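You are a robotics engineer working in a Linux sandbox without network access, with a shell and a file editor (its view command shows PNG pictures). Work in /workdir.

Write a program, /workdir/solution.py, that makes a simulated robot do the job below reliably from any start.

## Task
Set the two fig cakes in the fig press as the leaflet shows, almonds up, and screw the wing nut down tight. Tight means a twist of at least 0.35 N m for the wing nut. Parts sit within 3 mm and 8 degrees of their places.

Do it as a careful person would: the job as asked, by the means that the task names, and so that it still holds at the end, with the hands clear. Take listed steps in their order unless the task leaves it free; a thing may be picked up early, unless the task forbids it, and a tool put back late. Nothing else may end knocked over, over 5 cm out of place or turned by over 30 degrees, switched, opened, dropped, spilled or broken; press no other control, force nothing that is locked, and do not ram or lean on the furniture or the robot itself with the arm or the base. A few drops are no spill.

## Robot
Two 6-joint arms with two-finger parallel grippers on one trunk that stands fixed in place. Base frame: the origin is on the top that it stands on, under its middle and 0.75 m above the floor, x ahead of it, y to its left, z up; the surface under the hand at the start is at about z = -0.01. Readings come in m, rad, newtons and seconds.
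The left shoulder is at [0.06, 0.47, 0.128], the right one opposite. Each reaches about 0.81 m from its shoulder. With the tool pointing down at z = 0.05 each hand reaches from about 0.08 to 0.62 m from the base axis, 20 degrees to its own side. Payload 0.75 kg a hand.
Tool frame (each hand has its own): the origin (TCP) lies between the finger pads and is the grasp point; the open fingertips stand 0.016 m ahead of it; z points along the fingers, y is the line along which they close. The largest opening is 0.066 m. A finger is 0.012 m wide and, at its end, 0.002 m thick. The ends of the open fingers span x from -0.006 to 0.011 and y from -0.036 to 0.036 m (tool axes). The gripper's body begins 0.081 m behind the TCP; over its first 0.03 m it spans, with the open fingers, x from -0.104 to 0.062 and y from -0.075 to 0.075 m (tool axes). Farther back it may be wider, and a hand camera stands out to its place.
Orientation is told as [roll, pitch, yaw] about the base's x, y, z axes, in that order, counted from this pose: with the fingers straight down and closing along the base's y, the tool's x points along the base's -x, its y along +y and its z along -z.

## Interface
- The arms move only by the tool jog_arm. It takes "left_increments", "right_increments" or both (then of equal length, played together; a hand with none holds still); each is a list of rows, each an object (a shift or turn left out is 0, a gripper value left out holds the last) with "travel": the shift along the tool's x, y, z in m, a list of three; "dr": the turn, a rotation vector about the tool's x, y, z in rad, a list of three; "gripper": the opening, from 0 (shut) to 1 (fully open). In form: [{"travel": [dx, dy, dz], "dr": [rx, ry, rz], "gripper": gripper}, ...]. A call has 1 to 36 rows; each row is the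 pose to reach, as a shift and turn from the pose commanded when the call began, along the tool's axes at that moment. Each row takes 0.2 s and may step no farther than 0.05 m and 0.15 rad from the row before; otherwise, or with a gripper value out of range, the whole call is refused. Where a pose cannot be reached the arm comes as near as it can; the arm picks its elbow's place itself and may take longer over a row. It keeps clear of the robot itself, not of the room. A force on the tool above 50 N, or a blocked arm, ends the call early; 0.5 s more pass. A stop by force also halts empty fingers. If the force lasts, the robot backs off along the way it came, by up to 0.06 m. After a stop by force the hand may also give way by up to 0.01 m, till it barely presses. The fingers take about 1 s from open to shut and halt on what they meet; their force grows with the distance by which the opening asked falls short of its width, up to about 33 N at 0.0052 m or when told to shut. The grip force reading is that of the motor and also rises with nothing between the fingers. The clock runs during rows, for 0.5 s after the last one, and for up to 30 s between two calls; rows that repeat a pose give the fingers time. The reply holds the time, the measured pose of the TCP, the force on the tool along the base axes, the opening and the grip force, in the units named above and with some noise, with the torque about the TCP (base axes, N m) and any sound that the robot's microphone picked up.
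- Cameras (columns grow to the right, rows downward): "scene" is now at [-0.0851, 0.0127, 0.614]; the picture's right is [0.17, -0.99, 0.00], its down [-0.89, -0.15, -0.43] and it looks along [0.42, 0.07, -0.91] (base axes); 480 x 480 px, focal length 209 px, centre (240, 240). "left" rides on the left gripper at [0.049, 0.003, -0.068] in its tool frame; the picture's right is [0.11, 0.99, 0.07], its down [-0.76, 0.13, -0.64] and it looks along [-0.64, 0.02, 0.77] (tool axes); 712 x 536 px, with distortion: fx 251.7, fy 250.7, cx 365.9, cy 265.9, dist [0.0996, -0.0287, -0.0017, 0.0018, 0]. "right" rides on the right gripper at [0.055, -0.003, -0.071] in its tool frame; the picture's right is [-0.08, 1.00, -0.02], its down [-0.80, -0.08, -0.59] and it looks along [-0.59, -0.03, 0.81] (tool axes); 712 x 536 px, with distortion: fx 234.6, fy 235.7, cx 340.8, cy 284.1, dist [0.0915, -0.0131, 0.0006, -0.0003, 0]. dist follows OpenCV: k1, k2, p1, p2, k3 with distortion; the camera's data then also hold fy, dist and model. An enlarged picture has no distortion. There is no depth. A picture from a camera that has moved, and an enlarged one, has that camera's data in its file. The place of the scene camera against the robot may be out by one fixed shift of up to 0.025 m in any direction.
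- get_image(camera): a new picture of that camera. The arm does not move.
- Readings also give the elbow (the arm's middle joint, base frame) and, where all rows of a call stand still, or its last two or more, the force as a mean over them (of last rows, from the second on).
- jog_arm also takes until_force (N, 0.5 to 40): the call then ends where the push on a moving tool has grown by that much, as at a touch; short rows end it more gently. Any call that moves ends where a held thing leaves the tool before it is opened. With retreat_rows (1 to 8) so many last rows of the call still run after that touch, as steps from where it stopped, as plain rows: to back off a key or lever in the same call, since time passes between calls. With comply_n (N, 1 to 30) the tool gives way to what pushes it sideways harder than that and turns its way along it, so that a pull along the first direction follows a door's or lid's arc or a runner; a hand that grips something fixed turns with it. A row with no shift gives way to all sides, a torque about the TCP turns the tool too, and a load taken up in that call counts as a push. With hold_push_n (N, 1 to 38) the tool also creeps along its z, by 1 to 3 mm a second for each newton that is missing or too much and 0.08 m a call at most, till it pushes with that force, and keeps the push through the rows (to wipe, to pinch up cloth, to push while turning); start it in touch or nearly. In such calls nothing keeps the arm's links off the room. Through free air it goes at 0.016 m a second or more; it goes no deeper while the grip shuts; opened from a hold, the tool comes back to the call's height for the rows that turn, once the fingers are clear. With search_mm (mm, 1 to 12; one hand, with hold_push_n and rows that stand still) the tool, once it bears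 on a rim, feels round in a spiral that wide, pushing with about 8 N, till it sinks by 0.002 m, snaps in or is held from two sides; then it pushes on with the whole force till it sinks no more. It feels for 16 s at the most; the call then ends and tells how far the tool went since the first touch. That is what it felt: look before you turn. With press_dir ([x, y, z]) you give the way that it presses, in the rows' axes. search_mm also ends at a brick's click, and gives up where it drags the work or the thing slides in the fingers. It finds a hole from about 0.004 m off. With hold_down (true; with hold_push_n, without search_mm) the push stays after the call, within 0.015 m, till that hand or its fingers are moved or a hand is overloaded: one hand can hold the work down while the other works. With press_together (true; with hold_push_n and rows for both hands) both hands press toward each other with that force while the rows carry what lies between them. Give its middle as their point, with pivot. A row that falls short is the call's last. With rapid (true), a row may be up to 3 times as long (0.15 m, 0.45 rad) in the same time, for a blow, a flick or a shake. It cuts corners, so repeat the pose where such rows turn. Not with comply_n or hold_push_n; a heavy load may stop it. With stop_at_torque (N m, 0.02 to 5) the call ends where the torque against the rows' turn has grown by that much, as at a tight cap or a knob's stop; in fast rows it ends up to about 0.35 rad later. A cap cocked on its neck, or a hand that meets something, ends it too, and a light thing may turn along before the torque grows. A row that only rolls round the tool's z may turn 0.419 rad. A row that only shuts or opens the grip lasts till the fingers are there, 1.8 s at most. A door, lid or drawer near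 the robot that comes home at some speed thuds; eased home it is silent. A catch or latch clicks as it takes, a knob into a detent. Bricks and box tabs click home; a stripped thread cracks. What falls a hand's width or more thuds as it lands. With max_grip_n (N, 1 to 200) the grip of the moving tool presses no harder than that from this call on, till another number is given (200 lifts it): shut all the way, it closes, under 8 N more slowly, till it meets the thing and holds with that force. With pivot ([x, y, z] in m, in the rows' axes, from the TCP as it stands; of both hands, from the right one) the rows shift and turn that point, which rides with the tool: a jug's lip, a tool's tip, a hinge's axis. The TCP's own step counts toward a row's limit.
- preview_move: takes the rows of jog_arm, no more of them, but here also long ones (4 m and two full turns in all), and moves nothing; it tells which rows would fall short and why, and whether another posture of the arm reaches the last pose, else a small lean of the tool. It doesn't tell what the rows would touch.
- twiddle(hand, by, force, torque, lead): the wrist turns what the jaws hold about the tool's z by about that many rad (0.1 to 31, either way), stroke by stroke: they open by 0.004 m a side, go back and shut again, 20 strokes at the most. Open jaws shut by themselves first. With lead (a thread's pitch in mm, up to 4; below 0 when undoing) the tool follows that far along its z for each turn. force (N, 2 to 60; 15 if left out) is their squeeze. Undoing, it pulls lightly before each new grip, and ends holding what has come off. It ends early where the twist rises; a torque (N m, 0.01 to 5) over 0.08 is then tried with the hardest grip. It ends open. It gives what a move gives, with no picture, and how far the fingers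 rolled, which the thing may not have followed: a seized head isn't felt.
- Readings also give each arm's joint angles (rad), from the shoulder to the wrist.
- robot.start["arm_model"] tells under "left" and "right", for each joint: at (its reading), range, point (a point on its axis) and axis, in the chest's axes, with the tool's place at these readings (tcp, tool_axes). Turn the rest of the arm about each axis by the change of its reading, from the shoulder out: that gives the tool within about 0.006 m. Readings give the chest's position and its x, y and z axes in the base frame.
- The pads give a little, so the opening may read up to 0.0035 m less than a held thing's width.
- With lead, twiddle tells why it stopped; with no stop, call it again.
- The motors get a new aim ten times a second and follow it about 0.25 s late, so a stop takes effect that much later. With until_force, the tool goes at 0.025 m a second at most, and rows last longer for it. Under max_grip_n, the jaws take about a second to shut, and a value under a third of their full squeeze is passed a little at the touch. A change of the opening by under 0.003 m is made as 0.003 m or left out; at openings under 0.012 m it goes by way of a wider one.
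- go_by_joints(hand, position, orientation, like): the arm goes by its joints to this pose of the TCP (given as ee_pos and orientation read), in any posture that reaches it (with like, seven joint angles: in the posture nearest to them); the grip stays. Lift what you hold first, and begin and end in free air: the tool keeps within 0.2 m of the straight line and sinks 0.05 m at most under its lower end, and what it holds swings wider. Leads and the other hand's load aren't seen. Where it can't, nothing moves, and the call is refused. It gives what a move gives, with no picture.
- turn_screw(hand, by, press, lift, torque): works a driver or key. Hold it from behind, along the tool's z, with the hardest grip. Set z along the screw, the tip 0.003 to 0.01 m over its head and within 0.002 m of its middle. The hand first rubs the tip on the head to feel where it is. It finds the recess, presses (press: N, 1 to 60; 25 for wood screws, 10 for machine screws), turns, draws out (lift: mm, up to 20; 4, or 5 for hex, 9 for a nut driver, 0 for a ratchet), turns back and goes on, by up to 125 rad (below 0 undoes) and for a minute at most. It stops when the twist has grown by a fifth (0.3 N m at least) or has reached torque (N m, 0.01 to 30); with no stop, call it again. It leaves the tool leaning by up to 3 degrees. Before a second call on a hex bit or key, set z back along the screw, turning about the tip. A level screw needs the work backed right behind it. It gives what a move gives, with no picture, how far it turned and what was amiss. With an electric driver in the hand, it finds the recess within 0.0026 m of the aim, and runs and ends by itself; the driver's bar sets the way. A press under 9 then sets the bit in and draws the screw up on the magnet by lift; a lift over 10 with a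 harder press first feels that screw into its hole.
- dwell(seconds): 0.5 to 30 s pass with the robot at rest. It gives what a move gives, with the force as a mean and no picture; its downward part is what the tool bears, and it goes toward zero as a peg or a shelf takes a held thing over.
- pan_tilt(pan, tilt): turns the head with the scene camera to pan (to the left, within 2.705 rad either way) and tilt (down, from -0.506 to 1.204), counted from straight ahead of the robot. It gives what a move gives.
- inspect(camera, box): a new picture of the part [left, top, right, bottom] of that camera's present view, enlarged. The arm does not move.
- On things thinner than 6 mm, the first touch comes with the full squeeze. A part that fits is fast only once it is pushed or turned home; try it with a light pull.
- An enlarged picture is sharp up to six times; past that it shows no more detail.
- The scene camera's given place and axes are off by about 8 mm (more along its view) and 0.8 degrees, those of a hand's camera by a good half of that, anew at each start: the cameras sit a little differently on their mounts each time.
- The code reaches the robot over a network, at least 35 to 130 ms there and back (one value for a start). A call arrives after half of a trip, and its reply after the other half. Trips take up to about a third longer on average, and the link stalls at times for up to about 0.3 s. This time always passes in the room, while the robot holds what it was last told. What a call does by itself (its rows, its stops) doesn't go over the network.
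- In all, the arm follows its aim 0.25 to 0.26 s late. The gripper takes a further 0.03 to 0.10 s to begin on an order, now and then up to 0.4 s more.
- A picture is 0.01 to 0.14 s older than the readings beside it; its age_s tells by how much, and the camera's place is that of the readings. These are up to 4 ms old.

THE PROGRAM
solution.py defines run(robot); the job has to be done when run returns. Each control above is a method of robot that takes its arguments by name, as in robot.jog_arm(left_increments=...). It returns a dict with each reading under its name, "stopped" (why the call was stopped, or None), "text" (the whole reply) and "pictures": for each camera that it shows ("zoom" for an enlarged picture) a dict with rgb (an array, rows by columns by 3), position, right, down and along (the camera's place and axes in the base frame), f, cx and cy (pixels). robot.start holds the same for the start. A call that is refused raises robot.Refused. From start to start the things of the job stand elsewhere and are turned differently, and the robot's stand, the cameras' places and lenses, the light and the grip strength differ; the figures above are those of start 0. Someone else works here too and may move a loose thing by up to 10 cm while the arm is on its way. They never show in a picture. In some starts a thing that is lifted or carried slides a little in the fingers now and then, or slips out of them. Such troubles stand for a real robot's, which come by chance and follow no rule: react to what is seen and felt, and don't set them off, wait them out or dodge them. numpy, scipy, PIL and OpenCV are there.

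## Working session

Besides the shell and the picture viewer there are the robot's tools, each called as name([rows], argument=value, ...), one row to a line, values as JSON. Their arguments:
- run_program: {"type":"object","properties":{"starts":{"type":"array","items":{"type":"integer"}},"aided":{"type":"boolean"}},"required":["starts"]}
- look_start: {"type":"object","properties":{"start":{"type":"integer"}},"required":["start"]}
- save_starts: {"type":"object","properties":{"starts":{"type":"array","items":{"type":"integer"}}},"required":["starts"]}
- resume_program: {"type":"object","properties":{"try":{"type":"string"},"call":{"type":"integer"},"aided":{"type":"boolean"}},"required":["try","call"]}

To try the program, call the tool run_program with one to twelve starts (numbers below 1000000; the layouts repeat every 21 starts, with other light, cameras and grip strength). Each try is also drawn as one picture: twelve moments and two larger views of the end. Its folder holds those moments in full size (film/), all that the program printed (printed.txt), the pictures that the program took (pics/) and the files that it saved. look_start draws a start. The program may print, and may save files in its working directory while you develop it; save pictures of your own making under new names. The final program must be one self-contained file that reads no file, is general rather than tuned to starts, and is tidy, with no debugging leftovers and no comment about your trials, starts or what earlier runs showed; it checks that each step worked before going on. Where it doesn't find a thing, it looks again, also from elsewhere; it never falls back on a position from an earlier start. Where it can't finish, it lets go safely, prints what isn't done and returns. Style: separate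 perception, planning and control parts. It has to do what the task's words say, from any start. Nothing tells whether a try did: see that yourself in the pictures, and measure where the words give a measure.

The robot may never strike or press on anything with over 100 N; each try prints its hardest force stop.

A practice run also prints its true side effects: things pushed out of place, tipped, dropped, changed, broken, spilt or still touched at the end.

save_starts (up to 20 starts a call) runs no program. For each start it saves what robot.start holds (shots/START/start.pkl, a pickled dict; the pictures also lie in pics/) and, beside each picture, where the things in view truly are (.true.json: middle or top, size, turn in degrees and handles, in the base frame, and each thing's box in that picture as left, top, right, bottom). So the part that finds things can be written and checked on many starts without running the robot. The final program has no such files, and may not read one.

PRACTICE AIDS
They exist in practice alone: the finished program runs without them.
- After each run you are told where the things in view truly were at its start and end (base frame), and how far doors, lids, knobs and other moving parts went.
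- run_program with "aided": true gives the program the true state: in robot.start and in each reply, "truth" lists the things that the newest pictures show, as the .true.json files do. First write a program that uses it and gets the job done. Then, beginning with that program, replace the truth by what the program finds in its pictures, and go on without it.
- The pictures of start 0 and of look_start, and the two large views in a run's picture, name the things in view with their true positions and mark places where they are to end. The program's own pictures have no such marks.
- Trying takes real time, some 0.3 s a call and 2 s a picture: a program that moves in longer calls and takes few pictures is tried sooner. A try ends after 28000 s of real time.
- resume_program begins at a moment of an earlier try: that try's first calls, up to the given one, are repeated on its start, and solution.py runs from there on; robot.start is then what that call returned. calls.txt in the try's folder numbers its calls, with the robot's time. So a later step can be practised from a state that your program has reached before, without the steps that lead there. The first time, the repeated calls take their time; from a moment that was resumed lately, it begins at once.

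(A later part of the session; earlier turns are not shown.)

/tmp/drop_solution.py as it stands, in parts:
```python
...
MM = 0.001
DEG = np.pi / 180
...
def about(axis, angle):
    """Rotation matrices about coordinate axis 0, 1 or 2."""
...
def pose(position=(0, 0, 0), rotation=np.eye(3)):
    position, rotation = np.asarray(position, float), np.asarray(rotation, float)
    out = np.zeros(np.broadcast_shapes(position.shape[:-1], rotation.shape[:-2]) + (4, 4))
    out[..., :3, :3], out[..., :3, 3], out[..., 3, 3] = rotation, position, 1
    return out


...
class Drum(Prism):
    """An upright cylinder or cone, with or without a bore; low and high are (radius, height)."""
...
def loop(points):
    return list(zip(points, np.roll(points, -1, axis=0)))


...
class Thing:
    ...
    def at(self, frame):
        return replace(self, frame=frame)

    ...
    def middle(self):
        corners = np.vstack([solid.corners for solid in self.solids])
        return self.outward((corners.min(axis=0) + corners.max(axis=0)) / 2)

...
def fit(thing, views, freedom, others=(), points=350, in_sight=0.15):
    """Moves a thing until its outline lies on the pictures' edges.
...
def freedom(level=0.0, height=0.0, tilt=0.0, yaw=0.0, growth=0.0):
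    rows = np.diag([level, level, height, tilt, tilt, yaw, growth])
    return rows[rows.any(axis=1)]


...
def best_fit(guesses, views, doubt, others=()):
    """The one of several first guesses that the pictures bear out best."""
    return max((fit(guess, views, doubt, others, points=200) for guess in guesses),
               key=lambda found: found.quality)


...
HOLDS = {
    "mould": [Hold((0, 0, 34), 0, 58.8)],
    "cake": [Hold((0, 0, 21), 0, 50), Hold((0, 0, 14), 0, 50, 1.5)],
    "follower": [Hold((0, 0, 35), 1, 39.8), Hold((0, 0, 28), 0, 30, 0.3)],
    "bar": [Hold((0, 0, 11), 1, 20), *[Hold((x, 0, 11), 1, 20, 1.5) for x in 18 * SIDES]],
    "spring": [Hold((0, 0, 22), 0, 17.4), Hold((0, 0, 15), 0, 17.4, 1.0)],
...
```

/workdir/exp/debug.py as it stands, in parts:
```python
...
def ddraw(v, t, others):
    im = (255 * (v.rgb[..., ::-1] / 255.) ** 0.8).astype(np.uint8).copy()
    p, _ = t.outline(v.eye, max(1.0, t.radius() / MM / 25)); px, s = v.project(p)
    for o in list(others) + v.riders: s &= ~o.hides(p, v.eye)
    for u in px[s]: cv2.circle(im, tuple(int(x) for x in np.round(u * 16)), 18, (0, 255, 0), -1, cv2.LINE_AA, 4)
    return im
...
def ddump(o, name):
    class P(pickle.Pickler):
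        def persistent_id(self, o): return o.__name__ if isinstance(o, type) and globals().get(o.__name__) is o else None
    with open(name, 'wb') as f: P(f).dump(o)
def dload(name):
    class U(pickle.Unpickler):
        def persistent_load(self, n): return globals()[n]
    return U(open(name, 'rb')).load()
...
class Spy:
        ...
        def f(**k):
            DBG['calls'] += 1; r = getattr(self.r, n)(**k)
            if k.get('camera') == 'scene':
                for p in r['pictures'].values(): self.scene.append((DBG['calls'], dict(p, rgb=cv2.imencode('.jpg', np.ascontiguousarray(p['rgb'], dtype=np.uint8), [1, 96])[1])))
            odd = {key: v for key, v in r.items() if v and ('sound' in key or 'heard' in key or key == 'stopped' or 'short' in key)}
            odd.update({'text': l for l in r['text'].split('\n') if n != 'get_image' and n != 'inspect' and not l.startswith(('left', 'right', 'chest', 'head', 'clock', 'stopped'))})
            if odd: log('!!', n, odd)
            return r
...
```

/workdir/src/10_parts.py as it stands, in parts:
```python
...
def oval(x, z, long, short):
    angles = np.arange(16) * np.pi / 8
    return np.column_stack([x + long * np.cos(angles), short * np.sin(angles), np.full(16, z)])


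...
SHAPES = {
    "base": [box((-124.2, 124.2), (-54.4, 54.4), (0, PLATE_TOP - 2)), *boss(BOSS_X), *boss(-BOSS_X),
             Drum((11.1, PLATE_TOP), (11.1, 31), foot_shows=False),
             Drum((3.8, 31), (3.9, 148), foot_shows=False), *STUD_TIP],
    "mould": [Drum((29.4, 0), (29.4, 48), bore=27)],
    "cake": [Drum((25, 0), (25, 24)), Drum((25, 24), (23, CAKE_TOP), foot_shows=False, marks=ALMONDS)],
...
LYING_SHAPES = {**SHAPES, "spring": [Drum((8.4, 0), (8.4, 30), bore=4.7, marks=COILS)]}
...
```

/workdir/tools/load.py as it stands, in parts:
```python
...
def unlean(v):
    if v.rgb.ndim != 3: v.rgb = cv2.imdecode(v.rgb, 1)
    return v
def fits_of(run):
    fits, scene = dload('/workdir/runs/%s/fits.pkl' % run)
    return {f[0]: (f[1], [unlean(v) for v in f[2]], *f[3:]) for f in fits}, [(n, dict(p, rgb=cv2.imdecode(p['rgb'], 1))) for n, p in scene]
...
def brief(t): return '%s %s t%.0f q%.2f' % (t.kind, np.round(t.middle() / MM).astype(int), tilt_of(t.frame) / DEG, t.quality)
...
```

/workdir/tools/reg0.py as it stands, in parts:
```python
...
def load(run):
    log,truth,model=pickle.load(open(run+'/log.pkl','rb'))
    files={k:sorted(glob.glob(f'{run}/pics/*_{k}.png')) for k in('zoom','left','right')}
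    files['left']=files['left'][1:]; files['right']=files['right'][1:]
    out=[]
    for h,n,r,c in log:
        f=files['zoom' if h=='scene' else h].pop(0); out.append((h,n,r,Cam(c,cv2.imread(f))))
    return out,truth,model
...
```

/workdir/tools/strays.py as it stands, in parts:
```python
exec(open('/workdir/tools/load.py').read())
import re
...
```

run_program(starts=[211,213,215,217,219,222,224,226,228,230])

```text
start 211: the program ran to its end; ended at 1335 s after 1138 calls; force stops 0; side effects: none; picture: runs/035_start211/film.png
truly, at the start (base frame, m): press base middle [0.202, 0.14, 0.075], turned -78.0 degrees; steel mould middle [0.314, -0.142, 0.015], turned -54.0 degrees; fig cake middle [0.196, -0.159, 0.015], turned 131.0 degrees; wooden follower middle [0.121, 0.34, 0.014], turned -106.0 degrees; steel mould middle [0.316, -0.063, 0.015], turned -68.0 degrees; fig cake middle [0.195, -0.246, 0.015], turned 70.0 degrees; wooden follower middle [0.03, 0.318, 0.014], turned 10.0 degrees; press bar middle [0.409, -0.091, 0.0], turned -93.0 degrees; press spring middle [0.303, 0.465, 0.014], turned 153.0 degrees; brass washer middle [0.291, 0.41, 0.014], turned -77.0 degrees; wing nut middle [0.319, 0.33, 0.012], turned 109.0 degrees; leaflet middle [0.484, 0.513, 0.121], turned -73.0 degrees; peg board middle [0.291, 0.41, 0.003], turned -75.0 degrees; stoneware crock middle [0.539, -0.238, 0.067], turned -89.0 degrees; fig board middle [0.195, -0.203, -0.004], turned -72.0 degrees
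truly, at the end (base frame, m): press base middle [0.206, 0.145, 0.075], turned -80.0 degrees; steel mould middle [0.217, 0.076, 0.043], turned 135.0 degrees; fig cake middle [0.194, 0.215, 0.039], turned 141.0 degrees; wooden follower middle [0.195, 0.214, 0.076], turned -81.0 degrees; steel mould middle [0.195, 0.214, 0.043], turned -119.0 degrees; fig cake middle [0.218, 0.076, 0.039], turned 78.0 degrees; wooden follower middle [0.216, 0.076, 0.076], turned 99.0 degrees; press bar middle [0.205, 0.145, 0.095], turned -81.0 degrees; press spring middle [0.205, 0.145, 0.119], turned 101.0 degrees; brass washer middle [0.205, 0.146, 0.137], turned -132.0 degrees; wing nut middle [0.206, 0.145, 0.152], turned -27.0 degrees; peg board middle [0.291, 0.409, 0.003], turned -75.0 degrees; leaflet middle [0.484, 0.513, 0.121], turned -73.0 degrees; fig board middle [0.195, -0.204, -0.004], turned -72.0 degrees
Done: the press is assembled and its nut is tight.

start 213: the program ran to its end; ended at 1286 s after 1074 calls; force stops 0; side effects: none; picture: runs/035_start213/film.png
truly, at the start (base frame, m): press base middle [0.169, 0.049, 0.082], turned -101.0 degrees; steel mould middle [0.066, 0.306, 0.021], turned -128.0 degrees; fig cake middle [0.007, -0.153, 0.021], turned -87.0 degrees; wooden follower middle [0.244, -0.142, 0.02], turned -138.0 degrees; steel mould middle [0.185, 0.249, 0.021], turned -118.0 degrees; fig cake middle [0.04, -0.25, 0.021], turned -148.0 degrees; wooden follower middle [0.169, -0.311, 0.02], turned -32.0 degrees; press bar middle [0.322, -0.2, 0.006], turned -105.0 degrees; press spring middle [0.322, 0.325, 0.02], turned -128.0 degrees; brass washer middle [0.332, 0.247, 0.02], turned 101.0 degrees; wing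 nut middle [0.342, 0.155, 0.018], turned 6.0 degrees; leaflet middle [0.567, 0.291, 0.124], turned -111.0 degrees; peg board middle [0.332, 0.247, 0.009], turned -88.0 degrees; fig board middle [0.029, -0.194, 0.002], turned -74.0 degrees; stoneware crock middle [0.401, -0.458, 0.072], turned -150.0 degrees
truly, at the end (base frame, m): press base middle [0.17, 0.049, 0.082], turned -101.0 degrees; steel mould middle [0.183, 0.119, 0.05], turned -3.0 degrees; fig cake middle [0.183, 0.119, 0.046], turned -50.0 degrees; wooden follower middle [0.184, 0.118, 0.083], turned -101.0 degrees; steel mould middle [0.157, -0.021, 0.05], turned 155.0 degrees; fig cake middle [0.157, -0.022, 0.046], turned -32.0 degrees; wooden follower middle [0.156, -0.02, 0.083], turned -101.0 degrees; press bar middle [0.17, 0.049, 0.104], turned -101.0 degrees; press spring middle [0.17, 0.049, 0.128], turned -173.0 degrees; brass washer middle [0.17, 0.049, 0.146], turned 71.0 degrees; wing nut middle [0.17, 0.049, 0.162], turned -39.0 degrees; stoneware crock middle [0.401, -0.458, 0.072], turned -150.0 degrees; peg board middle [0.33, 0.248, 0.009], turned -88.0 degrees; leaflet middle [0.567, 0.291, 0.124], turned -111.0 degrees
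Setback: the follower is not where it was expected.
Done: the press is assembled and its nut is tight.

start 215: the program ran to its end; ended at 1406 s after 1115 calls; force stops 0; side effects: none; picture: runs/035_start215/film.png
truly, at the start (base frame, m): press base middle [0.142, 0.02, 0.076], turned -95.0 degrees; steel mould middle [0.117, 0.328, 0.016], turned -62.0 degrees; fig cake middle [0.307, 0.242, 0.017], turned -8.0 degrees; wooden follower middle [0.277, -0.097, 0.015], turned -109.0 degrees; steel mould middle [0.09, 0.23, 0.016], turned -134.0 degrees; fig cake middle [0.298, 0.149, 0.017], turned 9.0 degrees; wooden follower middle [0.235, -0.263, 0.015], turned -39.0 degrees; press bar middle [0.327, -0.174, 0.001], turned -99.0 degrees; press spring middle [0.134, -0.173, 0.015], turned -115.0 degrees; brass washer middle [0.133, -0.237, 0.015], turned -106.0 degrees; wing nut middle [0.126, -0.302, 0.013], turned -37.0 degrees; fig board middle [0.301, 0.194, -0.002], turned -80.0 degrees; peg board middle [0.133, -0.237, 0.004], turned -91.0 degrees; leaflet middle [0.498, 0.332, 0.121], turned -92.0 degrees; stoneware crock middle [0.415, -0.457, 0.06], turned -145.0 degrees
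truly, at the end (base frame, m): press base middle [0.142, 0.021, 0.076], turned -96.0 degrees; steel mould middle [0.149, 0.09, 0.044], turned 52.0 degrees; wooden follower middle [0.149, 0.09, 0.076], turned -96.0 degrees; steel mould middle [0.135, -0.048, 0.044], turned -91.0 degrees; wooden follower middle [0.134, -0.048, 0.076], turned -96.0 degrees; press bar middle [0.142, 0.021, 0.096], turned -96.0 degrees; press spring middle [0.142, 0.022, 0.12], turned -105.0 degrees; brass washer middle [0.142, 0.021, 0.137], turned -112.0 degrees; wing nut middle [0.142, 0.021, 0.153], turned 31.0 degrees; stoneware crock middle [0.415, -0.457, 0.06], turned -145.0 degrees; leaflet middle [0.498, 0.332, 0.121], turned -92.0 degrees; peg board middle [0.133, -0.238, 0.004], turned -91.0 degrees; fig board middle [0.301, 0.194, -0.002], turned -80.0 degrees
Done: the press is assembled and its nut is tight.

start 217: the program ran to its end; ended at 1309 s after 1034 calls; force stops 0; side effects: none; picture: runs/035_start217/film.png
truly, at the start (base frame, m): press base middle [0.18, 0.083, 0.084], turned -98.0 degrees; steel mould middle [0.039, 0.314, 0.021], turned -62.0 degrees; fig cake middle [0.214, -0.206, 0.02], turned 111.0 degrees; wooden follower middle [0.31, -0.083, 0.02], turned -85.0 degrees; steel mould middle [0.252, 0.319, 0.021], turned -66.0 degrees; fig cake middle [0.198, -0.13, 0.02], turned 126.0 degrees; wooden follower middle [0.394, -0.215, 0.02], turned -6.0 degrees; press bar middle [0.387, -0.045, 0.006], turned -104.0 degrees; press spring middle [0.356, 0.216, 0.02], turned 104.0 degrees; brass washer middle [0.354, 0.255, 0.02], turned 104.0 degrees; wing nut middle [0.345, 0.33, 0.018], turned -53.0 degrees; peg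 board middle [0.354, 0.255, 0.009], turned 92.0 degrees; fig board middle [0.199, -0.173, 0.001], turned 91.0 degrees; leaflet middle [0.584, 0.355, 0.12], turned -92.0 degrees; stoneware crock middle [0.585, -0.284, 0.068], turned -77.0 degrees
truly, at the end (base frame, m): press base middle [0.179, 0.082, 0.084], turned -98.0 degrees; steel mould middle [0.169, 0.009, 0.051], turned -115.0 degrees; fig cake middle [0.168, 0.008, 0.046], turned 92.0 degrees; wooden follower middle [0.189, 0.154, 0.085], turned -98.0 degrees; steel mould middle [0.19, 0.154, 0.051], turned 2.0 degrees; fig cake middle [0.19, 0.155, 0.046], turned 137.0 degrees; wooden follower middle [0.168, 0.009, 0.085], turned 82.0 degrees; press bar middle [0.178, 0.081, 0.105], turned -98.0 degrees; press spring middle [0.18, 0.081, 0.13], turned -54.0 degrees; brass washer middle [0.179, 0.082, 0.148], turned 66.0 degrees; wing nut middle [0.179, 0.081, 0.165], turned -81.0 degrees; peg board middle [0.354, 0.255, 0.009], turned 92.0 degrees; leaflet middle [0.584, 0.355, 0.12], turned -92.0 degrees; fig board middle [0.199, -0.173, 0.001], turned 91.0 degrees
Setback: there is no clear way for the arm.
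Done: the press is assembled and its nut is tight.

start 219: the program ran to its end; ended at 1454 s after 1137 calls; force stops 0; side effects: none; picture: runs/035_start219/film.png
truly, at the start (base frame, m): press base middle [0.27, 0.064, 0.084], turned -103.0 degrees; steel mould middle [0.09, 0.328, 0.023], turned -64.0 degrees; fig cake middle [0.15, -0.287, 0.024], turned -132.0 degrees; wooden follower middle [0.341, -0.142, 0.022], turned -130.0 degrees; steel mould middle [0.272, 0.303, 0.023], turned -54.0 degrees; fig cake middle [0.22, -0.211, 0.024], turned 163.0 degrees; wooden follower middle [0.428, -0.201, 0.022], turned -25.0 degrees; press bar middle [0.467, -0.056, 0.008], turned -89.0 degrees; press spring middle [0.449, 0.233, 0.022], turned -59.0 degrees; brass washer middle [0.445, 0.315, 0.022], turned 66.0 degrees; wing nut middle [0.452, 0.368, 0.02], turned 158.0 degrees; fig board middle [0.185, -0.251, 0.004], turned 61.0 degrees; peg board middle [0.445, 0.315, 0.011], turned 82.0 degrees; leaflet middle [0.666, 0.286, 0.128], turned -87.0 degrees; stoneware crock middle [0.684, -0.316, 0.077], turned -112.0 degrees
truly, at the end (base frame, m): press base middle [0.27, 0.065, 0.084], turned -104.0 degrees; steel mould middle [0.286, 0.133, 0.051], turned 42.0 degrees; fig cake middle [0.251, -0.005, 0.047], turned 98.0 degrees; wooden follower middle [0.287, 0.132, 0.085], turned -103.0 degrees; steel mould middle [0.253, -0.004, 0.051], turned -172.0 degrees; fig cake middle [0.286, 0.133, 0.047], turned 131.0 degrees; wooden follower middle [0.254, -0.004, 0.085], turned 77.0 degrees; press bar middle [0.27, 0.064, 0.105], turned -103.0 degrees; press spring middle [0.271, 0.064, 0.129], turned -91.0 degrees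; brass washer middle [0.27, 0.065, 0.147], turned 111.0 degrees; wing nut middle [0.27, 0.065, 0.162], turned 86.0 degrees; fig board middle [0.185, -0.251, 0.004], turned 61.0 degrees; peg board middle [0.445, 0.315, 0.011], turned 82.0 degrees
Done: the press is assembled and its nut is tight.

start 222: the program ran to its end; ended at 1482 s after 1230 calls; force stops 0; side effects: none; picture: runs/035_start222/film.png
truly, at the start (base frame, m): press base middle [0.227, 0.045, 0.079], turned -109.0 degrees; steel mould middle [0.228, 0.377, 0.017], turned -141.0 degrees; fig cake middle [0.454, 0.263, 0.017], turned -107.0 degrees; wooden follower middle [0.291, -0.13, 0.016], turned -144.0 degrees; steel mould middle [0.28, 0.273, 0.017], turned -104.0 degrees; fig cake middle [0.423, 0.17, 0.017], turned -89.0 degrees; wooden follower middle [0.3, -0.243, 0.016], turned 5.0 degrees; press bar middle [0.441, -0.122, 0.002], turned -71.0 degrees; press spring middle [0.137, -0.116, 0.016], turned 36.0 degrees; brass washer middle [0.114, -0.198, 0.016], turned 85.0 degrees; wing nut middle [0.1, -0.259, 0.014], turned -47.0 degrees; peg board middle [0.114, -0.198, 0.005], turned -113.0 degrees; fig board middle [0.445, 0.227, -0.002], turned -96.0 degrees; leaflet middle [0.653, 0.228, 0.115], turned -112.0 degrees; stoneware crock middle [0.457, -0.501, 0.06], turned -117.0 degrees
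truly, at the end (base frame, m): press base middle [0.228, 0.045, 0.079], turned -110.0 degrees; steel mould middle [0.253, 0.113, 0.046], turned -87.0 degrees; wooden follower middle [0.253, 0.113, 0.08], turned -110.0 degrees; steel mould middle [0.202, -0.023, 0.046], turned 146.0 degrees; fig cake middle [0.201, -0.024, 0.042], turned -135.0 degrees; wooden follower middle [0.202, -0.023, 0.08], turned 70.0 degrees; press bar middle [0.227, 0.045, 0.101], turned -110.0 degrees; press spring middle [0.227, 0.045, 0.126], turned 30.0 degrees; brass washer middle [0.228, 0.046, 0.144], turned 72.0 degrees; wing nut middle [0.228, 0.045, 0.16], turned 124.0 degrees; stoneware crock middle [0.457, -0.501, 0.06], turned -117.0 degrees; peg board middle [0.114, -0.198, 0.005], turned -113.0 degrees
Done: the press is assembled and its nut is tight.

start 224: the program ran to its end; ended at 1350 s after 1124 calls; force stops 0; side effects: none; picture: runs/035_start224/film.png
truly, at the start (base frame, m): press base middle [0.214, 0.113, 0.074], turned -93.0 degrees; steel mould middle [0.312, -0.096, 0.015], turned -125.0 degrees; fig cake middle [0.362, 0.4, 0.015], turned -19.0 degrees; wooden follower middle [0.217, 0.353, 0.014], turned -147.0 degrees; steel mould middle [0.112, 0.3, 0.015], turned -86.0 degrees; fig cake middle [0.353, 0.33, 0.015], turned 107.0 degrees; wooden follower middle [0.308, -0.181, 0.014], turned 9.0 degrees; press bar middle [0.417, -0.09, 0.001], turned -88.0 degrees; press spring middle [0.183, -0.06, 0.014], turned -171.0 degrees; brass washer middle [0.18, -0.137, 0.014], turned -107.0 degrees; wing nut middle [0.177, -0.22, 0.012], turned -45.0 degrees; peg board middle [0.18, -0.137, 0.004], turned -89.0 degrees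; fig board middle [0.35, 0.364, -0.003], turned -94.0 degrees; leaflet middle [0.574, 0.372, 0.12], turned -97.0 degrees
truly, at the end (base frame, m): press base middle [0.213, 0.113, 0.074], turned -94.0 degrees; steel mould middle [0.209, 0.045, 0.043], turned 38.0 degrees; wooden follower middle [0.218, 0.181, 0.074], turned 86.0 degrees; steel mould middle [0.217, 0.181, 0.043], turned 30.0 degrees; wooden follower middle [0.209, 0.045, 0.074], turned 87.0 degrees; press bar middle [0.214, 0.114, 0.094], turned -93.0 degrees; press spring middle [0.213, 0.113, 0.117], turned -85.0 degrees; brass washer middle [0.214, 0.113, 0.134], turned -98.0 degrees; wing nut middle [0.213, 0.113, 0.149], turned -22.0 degrees; fig board middle [0.35, 0.364, -0.003], turned -93.0 degrees; stoneware crock middle [0.544, -0.406, 0.065], turned -115.0 degrees; leaflet middle [0.574, 0.372, 0.12], turned -97.0 degrees
Setback: the follower slid in the fingers.
Done: the press is assembled and its nut is tight.

start 226: the program ran to its end; ended at 1194 s after 1003 calls; force stops 0; side effects: none; picture: runs/035_start226/film.png
truly, at the start (base frame, m): press base middle [0.212, 0.089, 0.082], turned -100.0 degrees; steel mould middle [0.16, 0.352, 0.017], turned -85.0 degrees; fig cake middle [0.15, -0.141, 0.016], turned -152.0 degrees; wooden follower middle [0.246, 0.311, 0.016], turned -92.0 degrees; steel mould middle [0.283, -0.088, 0.017], turned -85.0 degrees; fig cake middle [0.124, -0.245, 0.016], turned 54.0 degrees; wooden follower middle [0.278, -0.206, 0.016], turned -34.0 degrees; press bar middle [0.431, -0.099, 0.001], turned -152.0 degrees; press spring middle [0.422, 0.419, 0.016], turned -45.0 degrees; brass washer middle [0.382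, 0.386, 0.016], turned 47.0 degrees; wing nut middle [0.349, 0.306, 0.014], turned -110.0 degrees; leaflet middle [0.562, 0.307, 0.132], turned -105.0 degrees; peg board middle [0.382, 0.386, 0.004], turned -120.0 degrees; fig board middle [0.142, -0.202, -0.004], turned -95.0 degrees; stoneware crock middle [0.468, -0.445, 0.068], turned -120.0 degrees
truly, at the end (base frame, m): press base middle [0.211, 0.09, 0.082], turned -100.0 degrees; steel mould middle [0.226, 0.164, 0.047], turned -3.0 degrees; fig cake middle [0.225, 0.164, 0.043], turned -138.0 degrees; wooden follower middle [0.225, 0.163, 0.082], turned -100.0 degrees; steel mould middle [0.198, 0.015, 0.047], turned -19.0 degrees; fig cake middle [0.197, 0.016, 0.043], turned 20.0 degrees; wooden follower middle [0.198, 0.016, 0.083], turned 80.0 degrees; press bar middle [0.211, 0.09, 0.104], turned -100.0 degrees; press spring middle [0.212, 0.089, 0.13], turned -144.0 degrees; brass washer middle [0.212, 0.09, 0.149], turned -6.0 degrees; wing nut middle [0.211, 0.09, 0.165], turned 91.0 degrees; stoneware crock middle [0.468, -0.445, 0.068], turned -120.0 degrees; peg board middle [0.382, 0.386, 0.004], turned -120.0 degrees; leaflet middle [0.562, 0.307, 0.132], turned -105.0 degrees; fig board middle [0.142, -0.202, -0.004], turned -95.0 degrees
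Done: the press is assembled and its nut is tight.

start 228: the program ran to its end; ended at 1400 s after 1158 calls; force stops 0; side effects: none; picture: runs/035_start228/film.png
truly, at the start (base frame, m): press base middle [0.267, -0.037, 0.077], turned -88.0 degrees; steel mould middle [0.103, 0.23, 0.021], turned -89.0 degrees; fig cake middle [0.295, 0.289, 0.022], turned -142.0 degrees; wooden follower middle [0.363, -0.172, 0.02], turned -59.0 degrees; steel mould middle [0.099, 0.121, 0.021], turned -118.0 degrees; fig cake middle [0.342, 0.222, 0.022], turned -42.0 degrees; wooden follower middle [0.412, -0.307, 0.02], turned -14.0 degrees; press bar middle [0.497, -0.258, 0.007], turned -90.0 degrees; press spring middle [0.23, -0.249, 0.02], turned -168.0 degrees; brass washer middle [0.226, -0.309, 0.02], turned 79.0 degrees; wing nut middle [0.202, -0.383, 0.018], turned -83.0 degrees; peg board middle [0.226, -0.309, 0.01], turned -94.0 degrees; fig board middle [0.338, 0.253, 0.004], turned -59.0 degrees; leaflet middle [0.591, 0.284, 0.132], turned -74.0 degrees
truly, at the end (base frame, m): press base middle [0.265, -0.041, 0.077], turned -89.0 degrees; steel mould middle [0.264, 0.025, 0.047], turned 106.0 degrees; wooden follower middle [0.264, 0.025, 0.078], turned 91.0 degrees; steel mould middle [0.266, -0.106, 0.047], turned -66.0 degrees; wooden follower middle [0.266, -0.105, 0.077], turned 91.0 degrees; press bar middle [0.265, -0.041, 0.096], turned -89.0 degrees; press spring middle [0.265, -0.041, 0.119], turned -160.0 degrees; brass washer middle [0.265, -0.041, 0.135], turned 80.0 degrees; wing nut middle [0.265, -0.041, 0.149], turned -69.0 degrees; peg board middle [0.225, -0.31, 0.01], turned -93.0 degrees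; fig board middle [0.338, 0.253, 0.004], turned -59.0 degrees
Done: the press is assembled and its nut is tight.

start 230: the program ran to its end; ended at 1661 s after 1330 calls; force stops 0; side effects: none; picture: runs/035_start230/film.png
truly, at the start (base frame, m): press base middle [0.175, 0.076, 0.08], turned -96.0 degrees; steel mould middle [0.306, -0.243, 0.018], turned -59.0 degrees; fig cake middle [0.421, 0.27, 0.016], turned 145.0 degrees; wooden follower middle [0.245, 0.29, 0.017], turned -114.0 degrees; steel mould middle [0.308, -0.156, 0.018], turned -113.0 degrees; fig cake middle [0.391, 0.18, 0.016], turned 35.0 degrees; wooden follower middle [0.147, 0.356, 0.017], turned -35.0 degrees; press bar middle [0.406, -0.147, 0.002], turned -91.0 degrees; press spring middle [0.207, -0.141, 0.017], turned -157.0 degrees; brass washer middle [0.195, -0.208, 0.016], turned -97.0 degrees; wing nut middle [0.18, -0.29, 0.014], turned -23.0 degrees; fig board middle [0.4, 0.248, -0.003], turned -111.0 degrees; peg board middle [0.194, -0.208, 0.005], turned -101.0 degrees; leaflet middle [0.581, 0.372, 0.117], turned -89.0 degrees; stoneware crock middle [0.519, -0.42, 0.064], turned -130.0 degrees
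truly, at the end (base frame, m): press base middle [0.174, 0.075, 0.08], turned -96.0 degrees; steel mould middle [0.165, 0.002, 0.047], turned -156.0 degrees; wooden follower middle [0.166, 0.002, 0.081], turned 84.0 degrees; steel mould middle [0.182, 0.148, 0.047], turned -134.0 degrees; wooden follower middle [0.182, 0.147, 0.081], turned 83.0 degrees; press bar middle [0.174, 0.075, 0.102], turned -96.0 degrees; press spring middle [0.175, 0.075, 0.127], turned -133.0 degrees; brass washer middle [0.174, 0.076, 0.146], turned -55.0 degrees; wing nut middle [0.174, 0.075, 0.162], turned -83.0 degrees; stoneware crock middle [0.519, -0.42, 0.064], turned -130.0 degrees; peg board middle [0.193, -0.209, 0.005], turned -101.0 degrees; fig board middle [0.4, 0.248, -0.003], turned -111.0 degrees; leaflet middle [0.581, 0.372, 0.117], turned -89.0 degrees
Setback: the mould is not where it was expected.
Setback: the bar slipped out of the right hand.
Done: the press is assembled and its nut is tight.
```

```bash
cd /workdir && ls runs/035_start230 runs/035_start230/film && python3 - <<'E'
import cv2,glob,numpy as np
print(cv2.imread('runs/035_start230/film.png').shape)
E
```

```text
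runs/035_start230:
calls.txt
film
film.png
pics
printed.txt
solution.py

runs/035_start230/film:
00_0s.png
01_46s.png
02_92s.png
03_156s.png
04_255s.png
05_395s.png
06_601s.png
07_790s.png
08_973s.png
09_1142s.png
10_1408s.png
11_1661s.png
(1000, 1280, 3)
```

View /workdir/runs/035_start230/film.png

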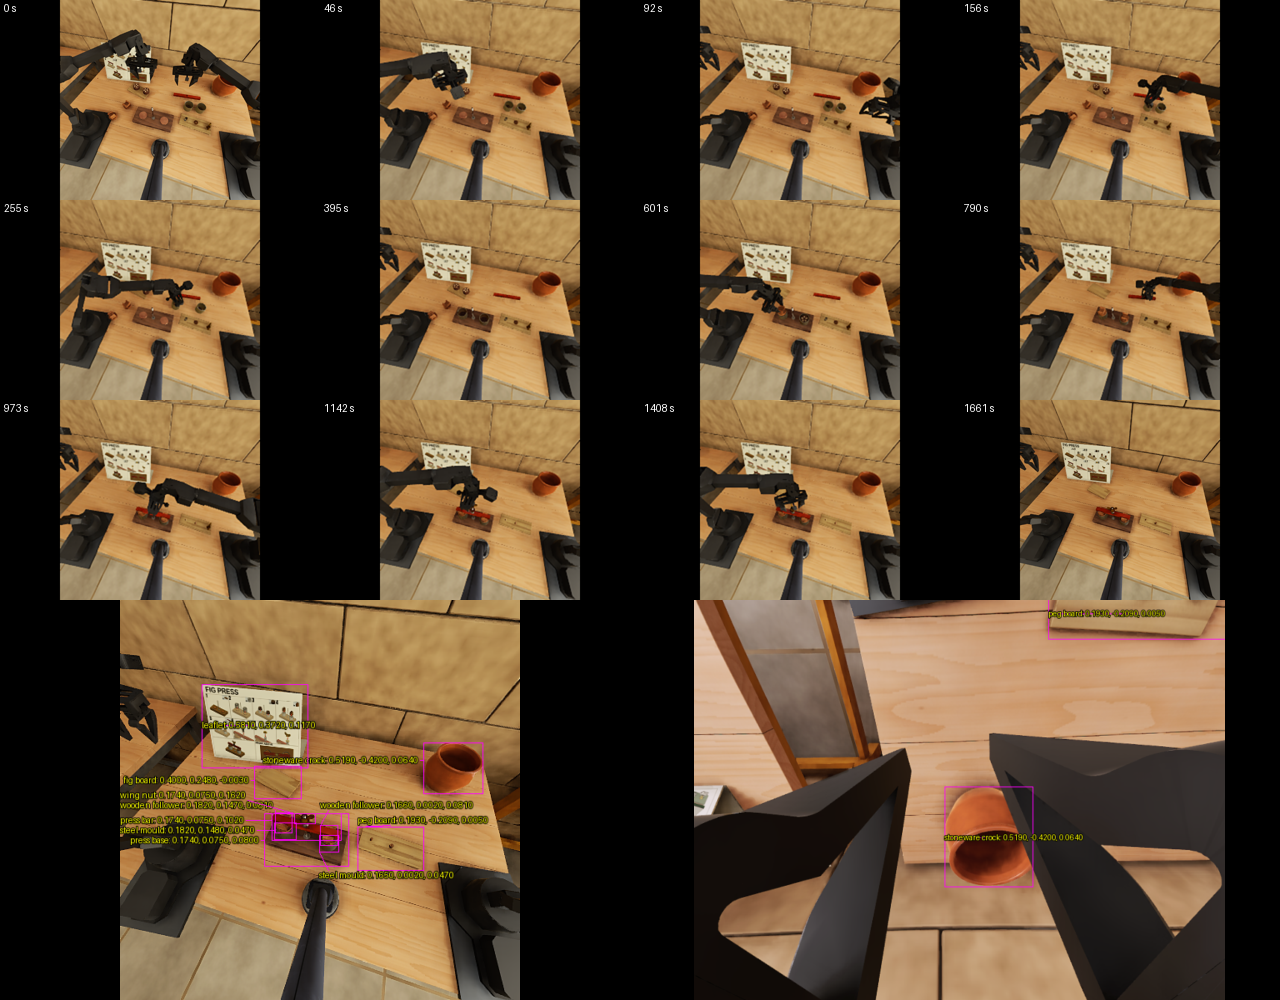

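```bash
cd /workdir && export OMP_NUM_THREADS=1 && grep -A3 "DROP spring" runs/03[2-4]*/out.txt | grep -E "DROP|TRUTH" | cut -c1-200; cat > /tmp/ly.py <<'E'
exec(open('/workdir/tools/load.py').read())
keep=[]
for d in sorted(glob.glob('/workdir/runs/03[0-4]*/fits.pkl')):
    run=d.split('/')[-2]
    if 'spring' not in open(d.replace('fits.pkl','out.txt')).read(): continue
    try: fits,_=dload(d)
    except Exception as e: print(run,'unreadable',e); continue
    last=None
    for n,thing,views,fr,others,out in fits:
        if len(views)==2 and abs(thing.frame[2,2])<0.9 and thing.kind in HOLDS:
            key=tuple(views[0].eye)
            if key!=last: print(run,n,brief(thing),'->',brief(out)); keep.append((run,n,thing,views,fr,others,out))
            last=key
ddump(keep,'/tmp/lying_fits.pkl')
E
python3 /tmp/ly.py
```

```text
runs/032_start70/out.txt: 679    DROP spring at [303.  175.5  92.2]
runs/032_start70/out.txt- 683    TRUTH [([0.304, 0.18, 0.012], 86.0, 0)]
runs/032_start70/out.txt- 684    TRUTH [([0.304, 0.18, 0.012], 86.0, 0)]
runs/032_start75/out.txt: 681    DROP spring at [201.4  90.1 175.4]
runs/032_start75/out.txt- 685    TRUTH [([0.198, 0.096, 0.037], 43.0, 0)]
runs/032_start75/out.txt- 686    TRUTH [([0.198, 0.096, 0.037], 43.0, 0)]
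runs/032_start82/out.txt: 707    DROP spring at [270.5 -45.5 155.6]
runs/032_start82/out.txt- 711    TRUTH [([0.355, -0.092, -0.001], -138.0, 90)]
runs/032_start82/out.txt- 712    TRUTH [([0.355, -0.092, -0.001], -138.0, 90)]
runs/034_start67/out.txt: 891    DROP spring at [244.8 169.2 156. ]
runs/034_start67/out.txt- 895    TRUTH [([0.266, 0.185, 0.004], 161.0, 90)]
runs/034_start67/out.txt- 896    TRUTH [([0.266, 0.185, 0.004], 161.0, 90)]
runs/034_start70/out.txt: 668    DROP spring at [303.6 174.8  94.9]
runs/034_start70/out.txt- 672    TRUTH [([0.305, 0.178, 0.012], 89.0, 0)]
runs/034_start70/out.txt- 673    TRUTH [([0.305, 0.178, 0.012], 89.0, 0)]
runs/034_start82/out.txt: 754    DROP spring at [289.9   4.6 155.4]
runs/034_start82/out.txt- 758    TRUTH [([0.291, 0.006, 0.119], -34.0, 0)]
runs/034_start82/out.txt- 759    TRUTH [([0.291, 0.006, 0.119], -34.0, 0)]
runs/034_start85/out.txt: 669    DROP spring at [318.4 339.7  95.9]
runs/034_start85/out.txt- 673    TRUTH [([0.275, 0.34, 0.007], -22.0, 90)]
runs/034_start85/out.txt- 674    TRUTH [([0.275, 0.34, 0.007], -22.0, 90)]
runs/034_start90/out.txt: 751    DROP spring at [185.3 -63.8 120.9]
runs/034_start90/out.txt- 755    TRUTH [([0.143, -0.084, 0.001], -76.0, 90)]
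runs/034_start90/out.txt- 756    TRUTH [([0.143, -0.084, 0.001], -76.0, 90)]
runs/034_start98/out.txt: 725    DROP spring at [189.6 -64.7  64.6]
runs/034_start98/out.txt- 729    TRUTH [([0.173, -0.047, 0.008], -132.0, 90)]
runs/034_start98/out.txt- 730    TRUTH [([0.173, -0.047, 0.008], -132.0, 90)]
030_start16 48 cake [ 214 -106   18] t90 q0.54 -> cake [ 214 -107   18] t90 q0.48
032_start63 53 follower [166 133  15] t101 q0.48 -> follower [166 133  14] t101 q0.56
032_start64 76 follower [392 135  13] t110 q0.54 -> follower [391 135  14] t110 q0.41
032_start64 78 follower [392 135  13] t110 q0.54 -> follower [391 135  13] t110 q0.35
032_start64 81 follower [ 581 -501   16] t90 q0.49 -> follower [ 584 -509   11] t90 q0.13
032_start64 83 follower [ 581 -501   16] t90 q0.49 -> follower [ 573 -503   18] t90 q0.16
032_start64 85 follower [ 594 -512   17] t90 q0.50 -> follower [ 600 -519   10] t90 q0.08
032_start64 87 follower [ 601 -517   17] t90 q0.48 -> follower [ 604 -519   15] t90 q0.12
032_start65 6 mould [-27 253  18] t90 q0.50 -> mould [-28 258  22] t90 q0.17
032_start65 9 mould [-27 257  18] t90 q0.50 -> mould [-29 257  22] t90 q0.15
032_start65 12 mould [-23 310  22] t90 q0.48 -> mould [-25 306  34] t90 q0.13
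032_start65 14 mould [-23 309  21] t90 q0.48 -> mould [-24 307  13] t90 q0.10
032_start65 24 mould [-104 -187   18] t90 q0.59 -> mould [-105 -190   18] t90 q0.21
032_start67 5 mould [324  51  24] t90 q0.60 -> mould [325  51  25] t90 q0.70
032_start67 68 follower [362 128  17] t110 q0.43 -> follower [363 127  17] t110 q0.37
032_start67 71 follower [362 128  17] t110 q0.44 -> follower [363 127  17] t110 q0.41
032_start67 74 follower [180 459  19] t110 q0.40 -> follower [182 459  20] t110 q0.09
032_start67 76 follower [180 461  18] t110 q0.41 -> follower [182 462  19] t110 q0.11
032_start67 78 follower [  6 -62  19] t101 q0.40 -> follower [ 10 -59  17] t101 q0.12
032_start67 80 follower [  6 -62  19] t101 q0.40 -> follower [ 10 -60  16] t101 q0.11
032_start67 86 follower [362 231  29] t101 q0.36 -> follower [356 231  27] t101 q0.15
032_start67 88 follower [189 -54  47] t90 q0.41 -> follower [193 -54  46] t90 q0.15
032_start67 105 follower [ 486 -316   18] t110 q0.58 -> follower [ 483 -311   19] t110 q0.11
032_start67 107 follower [238  71  45] t90 q0.37 -> follower [242  72  37] t90 q0.18
032_start70 110 nut [294 200   7] t123 q0.44 -> nut [295 199   5] t123 q0.12
032_start70 113 nut [258 214   6] t95 q0.50 -> nut [258 214   6] t95 q0.46
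032_start70 115 nut [294 202   7] t123 q0.44 -> nut [295 201   9] t123 q0.10
032_start70 117 nut [258 214   6] t95 q0.50 -> nut [258 214   5] t95 q0.48
032_start70 124 nut [ 113 -354    5] t123 q0.63 -> nut [ 111 -353    7] t123 q0.09
032_start70 130 nut [ 112 -354    5] t123 q0.63 -> nut [ 111 -352    8] t123 q0.09
032_start70 136 nut [ 134 -355    5] t123 q0.59 -> nut [ 135 -353    6] t123 q0.08
032_start70 142 nut [ 134 -355    5] t123 q0.58 -> nut [ 135 -353    5] t123 q0.08
032_start73 38 cake [ 75 193  20] t90 q0.55 -> cake [ 74 192  20] t90 q0.42
032_start75 121 nut [161 -73  23] t123 q0.48 -> nut [158 -76  29] t123 q0.13
032_start75 128 nut [166 -75  23] t123 q0.49 -> nut [164 -76  25] t123 q0.12
032_start82 127 spring [265 -91  -1] t90 q0.46 -> spring [268 -88  -9] t90 q0.24
032_start82 159 spring [265 -91  -1] t90 q0.43 -> spring [268 -87  -9] t90 q0.24
033_start107 123 nut [158  29   3] t99 q0.55 -> nut [161  29  -3] t99 q0.41
034_start67 63 follower [400 186  18] t109 q0.50 -> follower [400 186  17] t109 q0.35
034_start67 72 follower [397 162  17] t110 q0.46 -> follower [397 162  16] t110 q0.46
034_start67 115 spring [ 137 -164   14] t80 q0.48 -> spring [ 141 -168    3] t80 q0.22
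034_start67 118 spring [  62 -295   12] t78 q0.40 -> spring [  65 -301   -1] t78 q0.14
034_start67 123 spring [ 137 -164   14] t80 q0.49 -> spring [ 141 -168    3] t80 q0.22
034_start67 126 spring [185 -57  28] t87 q0.37 -> spring [185 -57  33] t87 q0.16
034_start67 129 spring [203 -62  31] t87 q0.31 -> spring [205 -59  27] t87 q0.17
034_start67 132 spring [289  70   5] t87 q0.37 -> spring [284  73  10] t87 q0.14
034_start67 135 spring [187  25  30] t90 q0.32 -> spring [192  26  28] t90 q0.15
034_start67 138 spring [187  25  30] t90 q0.31 -> spring [190  26  30] t90 q0.18
034_start67 143 spring [187  25  30] t89 q0.32 -> spring [190  25  31] t89 q0.17
034_start79 38 cake [ 65 107  19] t90 q0.86 -> cake [ 65 107  19] t90 q0.51
034_start79 74 cake [ 231 -289   19] t90 q0.62 -> cake [ 229 -291   19] t90 q0.49
034_start79 139 washer [275 229   2] t27 q0.32 -> washer [277 228  -6] t27 q0.15
034_start79 148 washer [258  65  27] t26 q0.55 -> washer [257  65  25] t26 q0.39
034_start82 104 spring [265 -91   0] t87 q0.48 -> spring [268 -88  -9] t87 q0.19
034_start82 106 spring [ 246 -115    8] t88 q0.34 -> spring [ 249 -113   -3] t88 q0.20
034_start82 111 spring [375   7  -1] t89 q0.50 -> spring [371   8   4] t89 q0.13
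034_start82 115 spring [265 -91   0] t87 q0.47 -> spring [268 -87  -9] t87 q0.20
034_start82 117 spring [252  82  23] t87 q0.30 -> spring [250  84  25] t87 q0.18
034_start82 120 spring [375   7  -1] t89 q0.51 -> spring [370   9   3] t89 q0.12
034_start82 124 spring [274 158  24] t88 q0.55 -> spring [271 156  28] t88 q0.23
034_start82 126 spring [274 158  24] t88 q0.58 -> spring [273 158  25] t88 q0.23
034_start82 128 spring [343 -60   0] t92 q0.30 -> spring [348 -57  -1] t92 q0.11
034_start85 84 spring [284 341   6] t94 q0.50 -> spring [283 340   7] t94 q0.41
034_start90 97 spring [139 -83   6] t105 q0.37 -> spring [141 -84   0] t105 q0.33
034_start98 7 mould [160 245  30] t34 q0.72 -> mould [161 247  28] t34 q0.47
034_start98 100 spring [227 376   0] t90 q0.33 -> spring [231 383  -8] t90 q0.24
034_start98 102 spring [225 220  25] t95 q0.30 -> spring [224 225  23] t95 q0.21
034_start98 104 spring [227 396   1] t90 q0.30 -> spring [231 396  -5] t90 q0.23
034_start98 106 spring [218  86  26] t93 q0.28 -> spring [222  87  19] t93 q0.19
034_start98 109 spring [263 227  25] t91 q0.42 -> spring [262 220  24] t91 q0.32
034_start98 113 spring [263 227  25] t91 q0.44 -> spring [262 220  23] t91 q0.33
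034_start98 115 spring [233 137  28] t91 q0.39 -> spring [233 138  29] t91 q0.27
034_start98 117 spring [215 139  24] t88 q0.29 -> spring [218 140  25] t88 q0.18
034_start98 120 spring [183 -24   2] t91 q0.37 -> spring [181 -24  -1] t91 q0.20
034_start98 126 spring [163 -47   8] t90 q0.32 -> spring [170 -48  -1] t90 q0.16
034_start98 128 spring [214 139  26] t88 q0.34 -> spring [221 138  21] t88 q0.17
034_start98 135 spring [404 -27   0] t91 q0.51 -> spring [402 -25   2] t91 q0.09
```

```bash
cd /workdir && export OMP_NUM_THREADS=1 && cat > /tmp/ly2.py <<'E'
exec(open('/workdir/tools/load.py').read())
K={(r,n):(t,[unlean(v) for v in vs],fr,o,out) for r,n,t,vs,fr,o,out in dload('/tmp/lying_fits.pkl')}
def rings(*zs,r=8.7): return [l for z in zs for l in loop(oval(0,z,r,r))]
M={'plain':SHAPES['spring'],'coils':LYING_SHAPES['spring'],
   'ends':[Drum((8.7,0),(8.7,30),bore=4.7,marks=rings(1.8,28.2,r=8.9))],
   'three':[Drum((8.7,0),(8.7,1.8),bore=4.7),Drum((8.7,28.2),(8.7,30),bore=4.7),Drum((8.2,1),(8.2,29),bore=4.9,foot_shows=False)]}
rows=[]
for key in (('034_start85',84),('034_start90',97),('034_start98',126),('034_start98',109),('034_start82',124)):
    thing,views,fr,others,out=K[key]; print(key); row=[]
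    for name,S in M.items():
        t0=time.time(); t=replace(thing,solids=S); m=t.middle()
        G=[t.at(f) for f in pose(m,about(2,np.arange(0,360,20)*DEG))@pose(-m)@t.frame]
        wide=np.vstack([freedom(3*MM,2*MM,6*DEG,8*DEG),1.5*fr[-1]])
        b=best_fit(G,views,wide,others); f=fit(b,views,wide/3,others)
        print('  %-6s'%name,brief(b),'->',brief(f),'ax %.0f'%(np.arctan2(f.frame[1,2],f.frame[0,2])/DEG),'%.0fs'%(time.time()-t0))
        row.append(cv2.resize(ddraw(views[0],f,others),(400,300)))
    rows.append(np.hstack(row))
cv2.imwrite('/tmp/ls.png',np.vstack(rows))
E
python3 /tmp/ly2.py
```

```text
('034_start85', 84)
  plain  spring [283 340   7] t88 q0.44 -> spring [283 340   7] t88 q0.44 ax -111 2s
  coils  spring [283 340   8] t91 q0.41 -> spring [283 340   8] t91 q0.42 ax 68 2s
  ends   spring [283 341   7] t90 q0.48 -> spring [283 340   7] t90 q0.48 ax -113 2s
  three  spring [283 340   7] t90 q0.46 -> spring [283 340   7] t90 q0.47 ax -113 2s
('034_start90', 97)
  plain  spring [143 -83  -1] t101 q0.32 -> spring [144 -83  -1] t100 q0.35 ax 16 2s
  coils  spring [143 -84   2] t89 q0.48 -> spring [143 -84   2] t89 q0.46 ax 15 2s
  ends   spring [141 -84  -2] t102 q0.36 -> spring [142 -84   0] t98 q0.38 ax 14 2s
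  three  spring [143 -83  -1] t100 q0.33 -> spring [143 -84   1] t97 q0.40 ax 15 2s
('034_start98', 126)
  plain  spring [174 -48   9] t89 q0.46 -> spring [174 -48   9] t89 q0.45 ax 137 2s
  coils  spring [174 -48   2] t89 q0.31 -> spring [174 -48   1] t89 q0.34 ax 137 2s
  ends   spring [174 -49   9] t90 q0.47 -> spring [174 -48   9] t90 q0.47 ax -43 2s
  three  spring [174 -48   9] t91 q0.47 -> spring [174 -49   9] t90 q0.47 ax 137 2s
('034_start98', 109)
  plain  spring [262 220  24] t90 q0.35 -> spring [262 220  24] t91 q0.37 ax -4 2s
  coils  spring [262 221  19] t90 q0.21 -> spring [262 221  19] t90 q0.20 ax 176 2s
  ends   spring [265 218  19] t85 q0.29 -> spring [265 218  19] t85 q0.29 ax -93 2s
  three  spring [267 216  16] t95 q0.28 -> spring [267 216  16] t95 q0.27 ax -94 2s
('034_start82', 124)
  plain  spring [273 151  27] t90 q0.27 -> spring [273 151  27] t92 q0.27 ax 113 2s
  coils  spring [273 160  21] t86 q0.23 -> spring [274 161  19] t85 q0.22 ax 23 2s
  ends   spring [271 157  29] t91 q0.25 -> spring [271 157  29] t91 q0.24 ax 113 2s
  three  spring [270 156  25] t90 q0.24 -> spring [271 155  26] t90 q0.23 ax 35 3s
```

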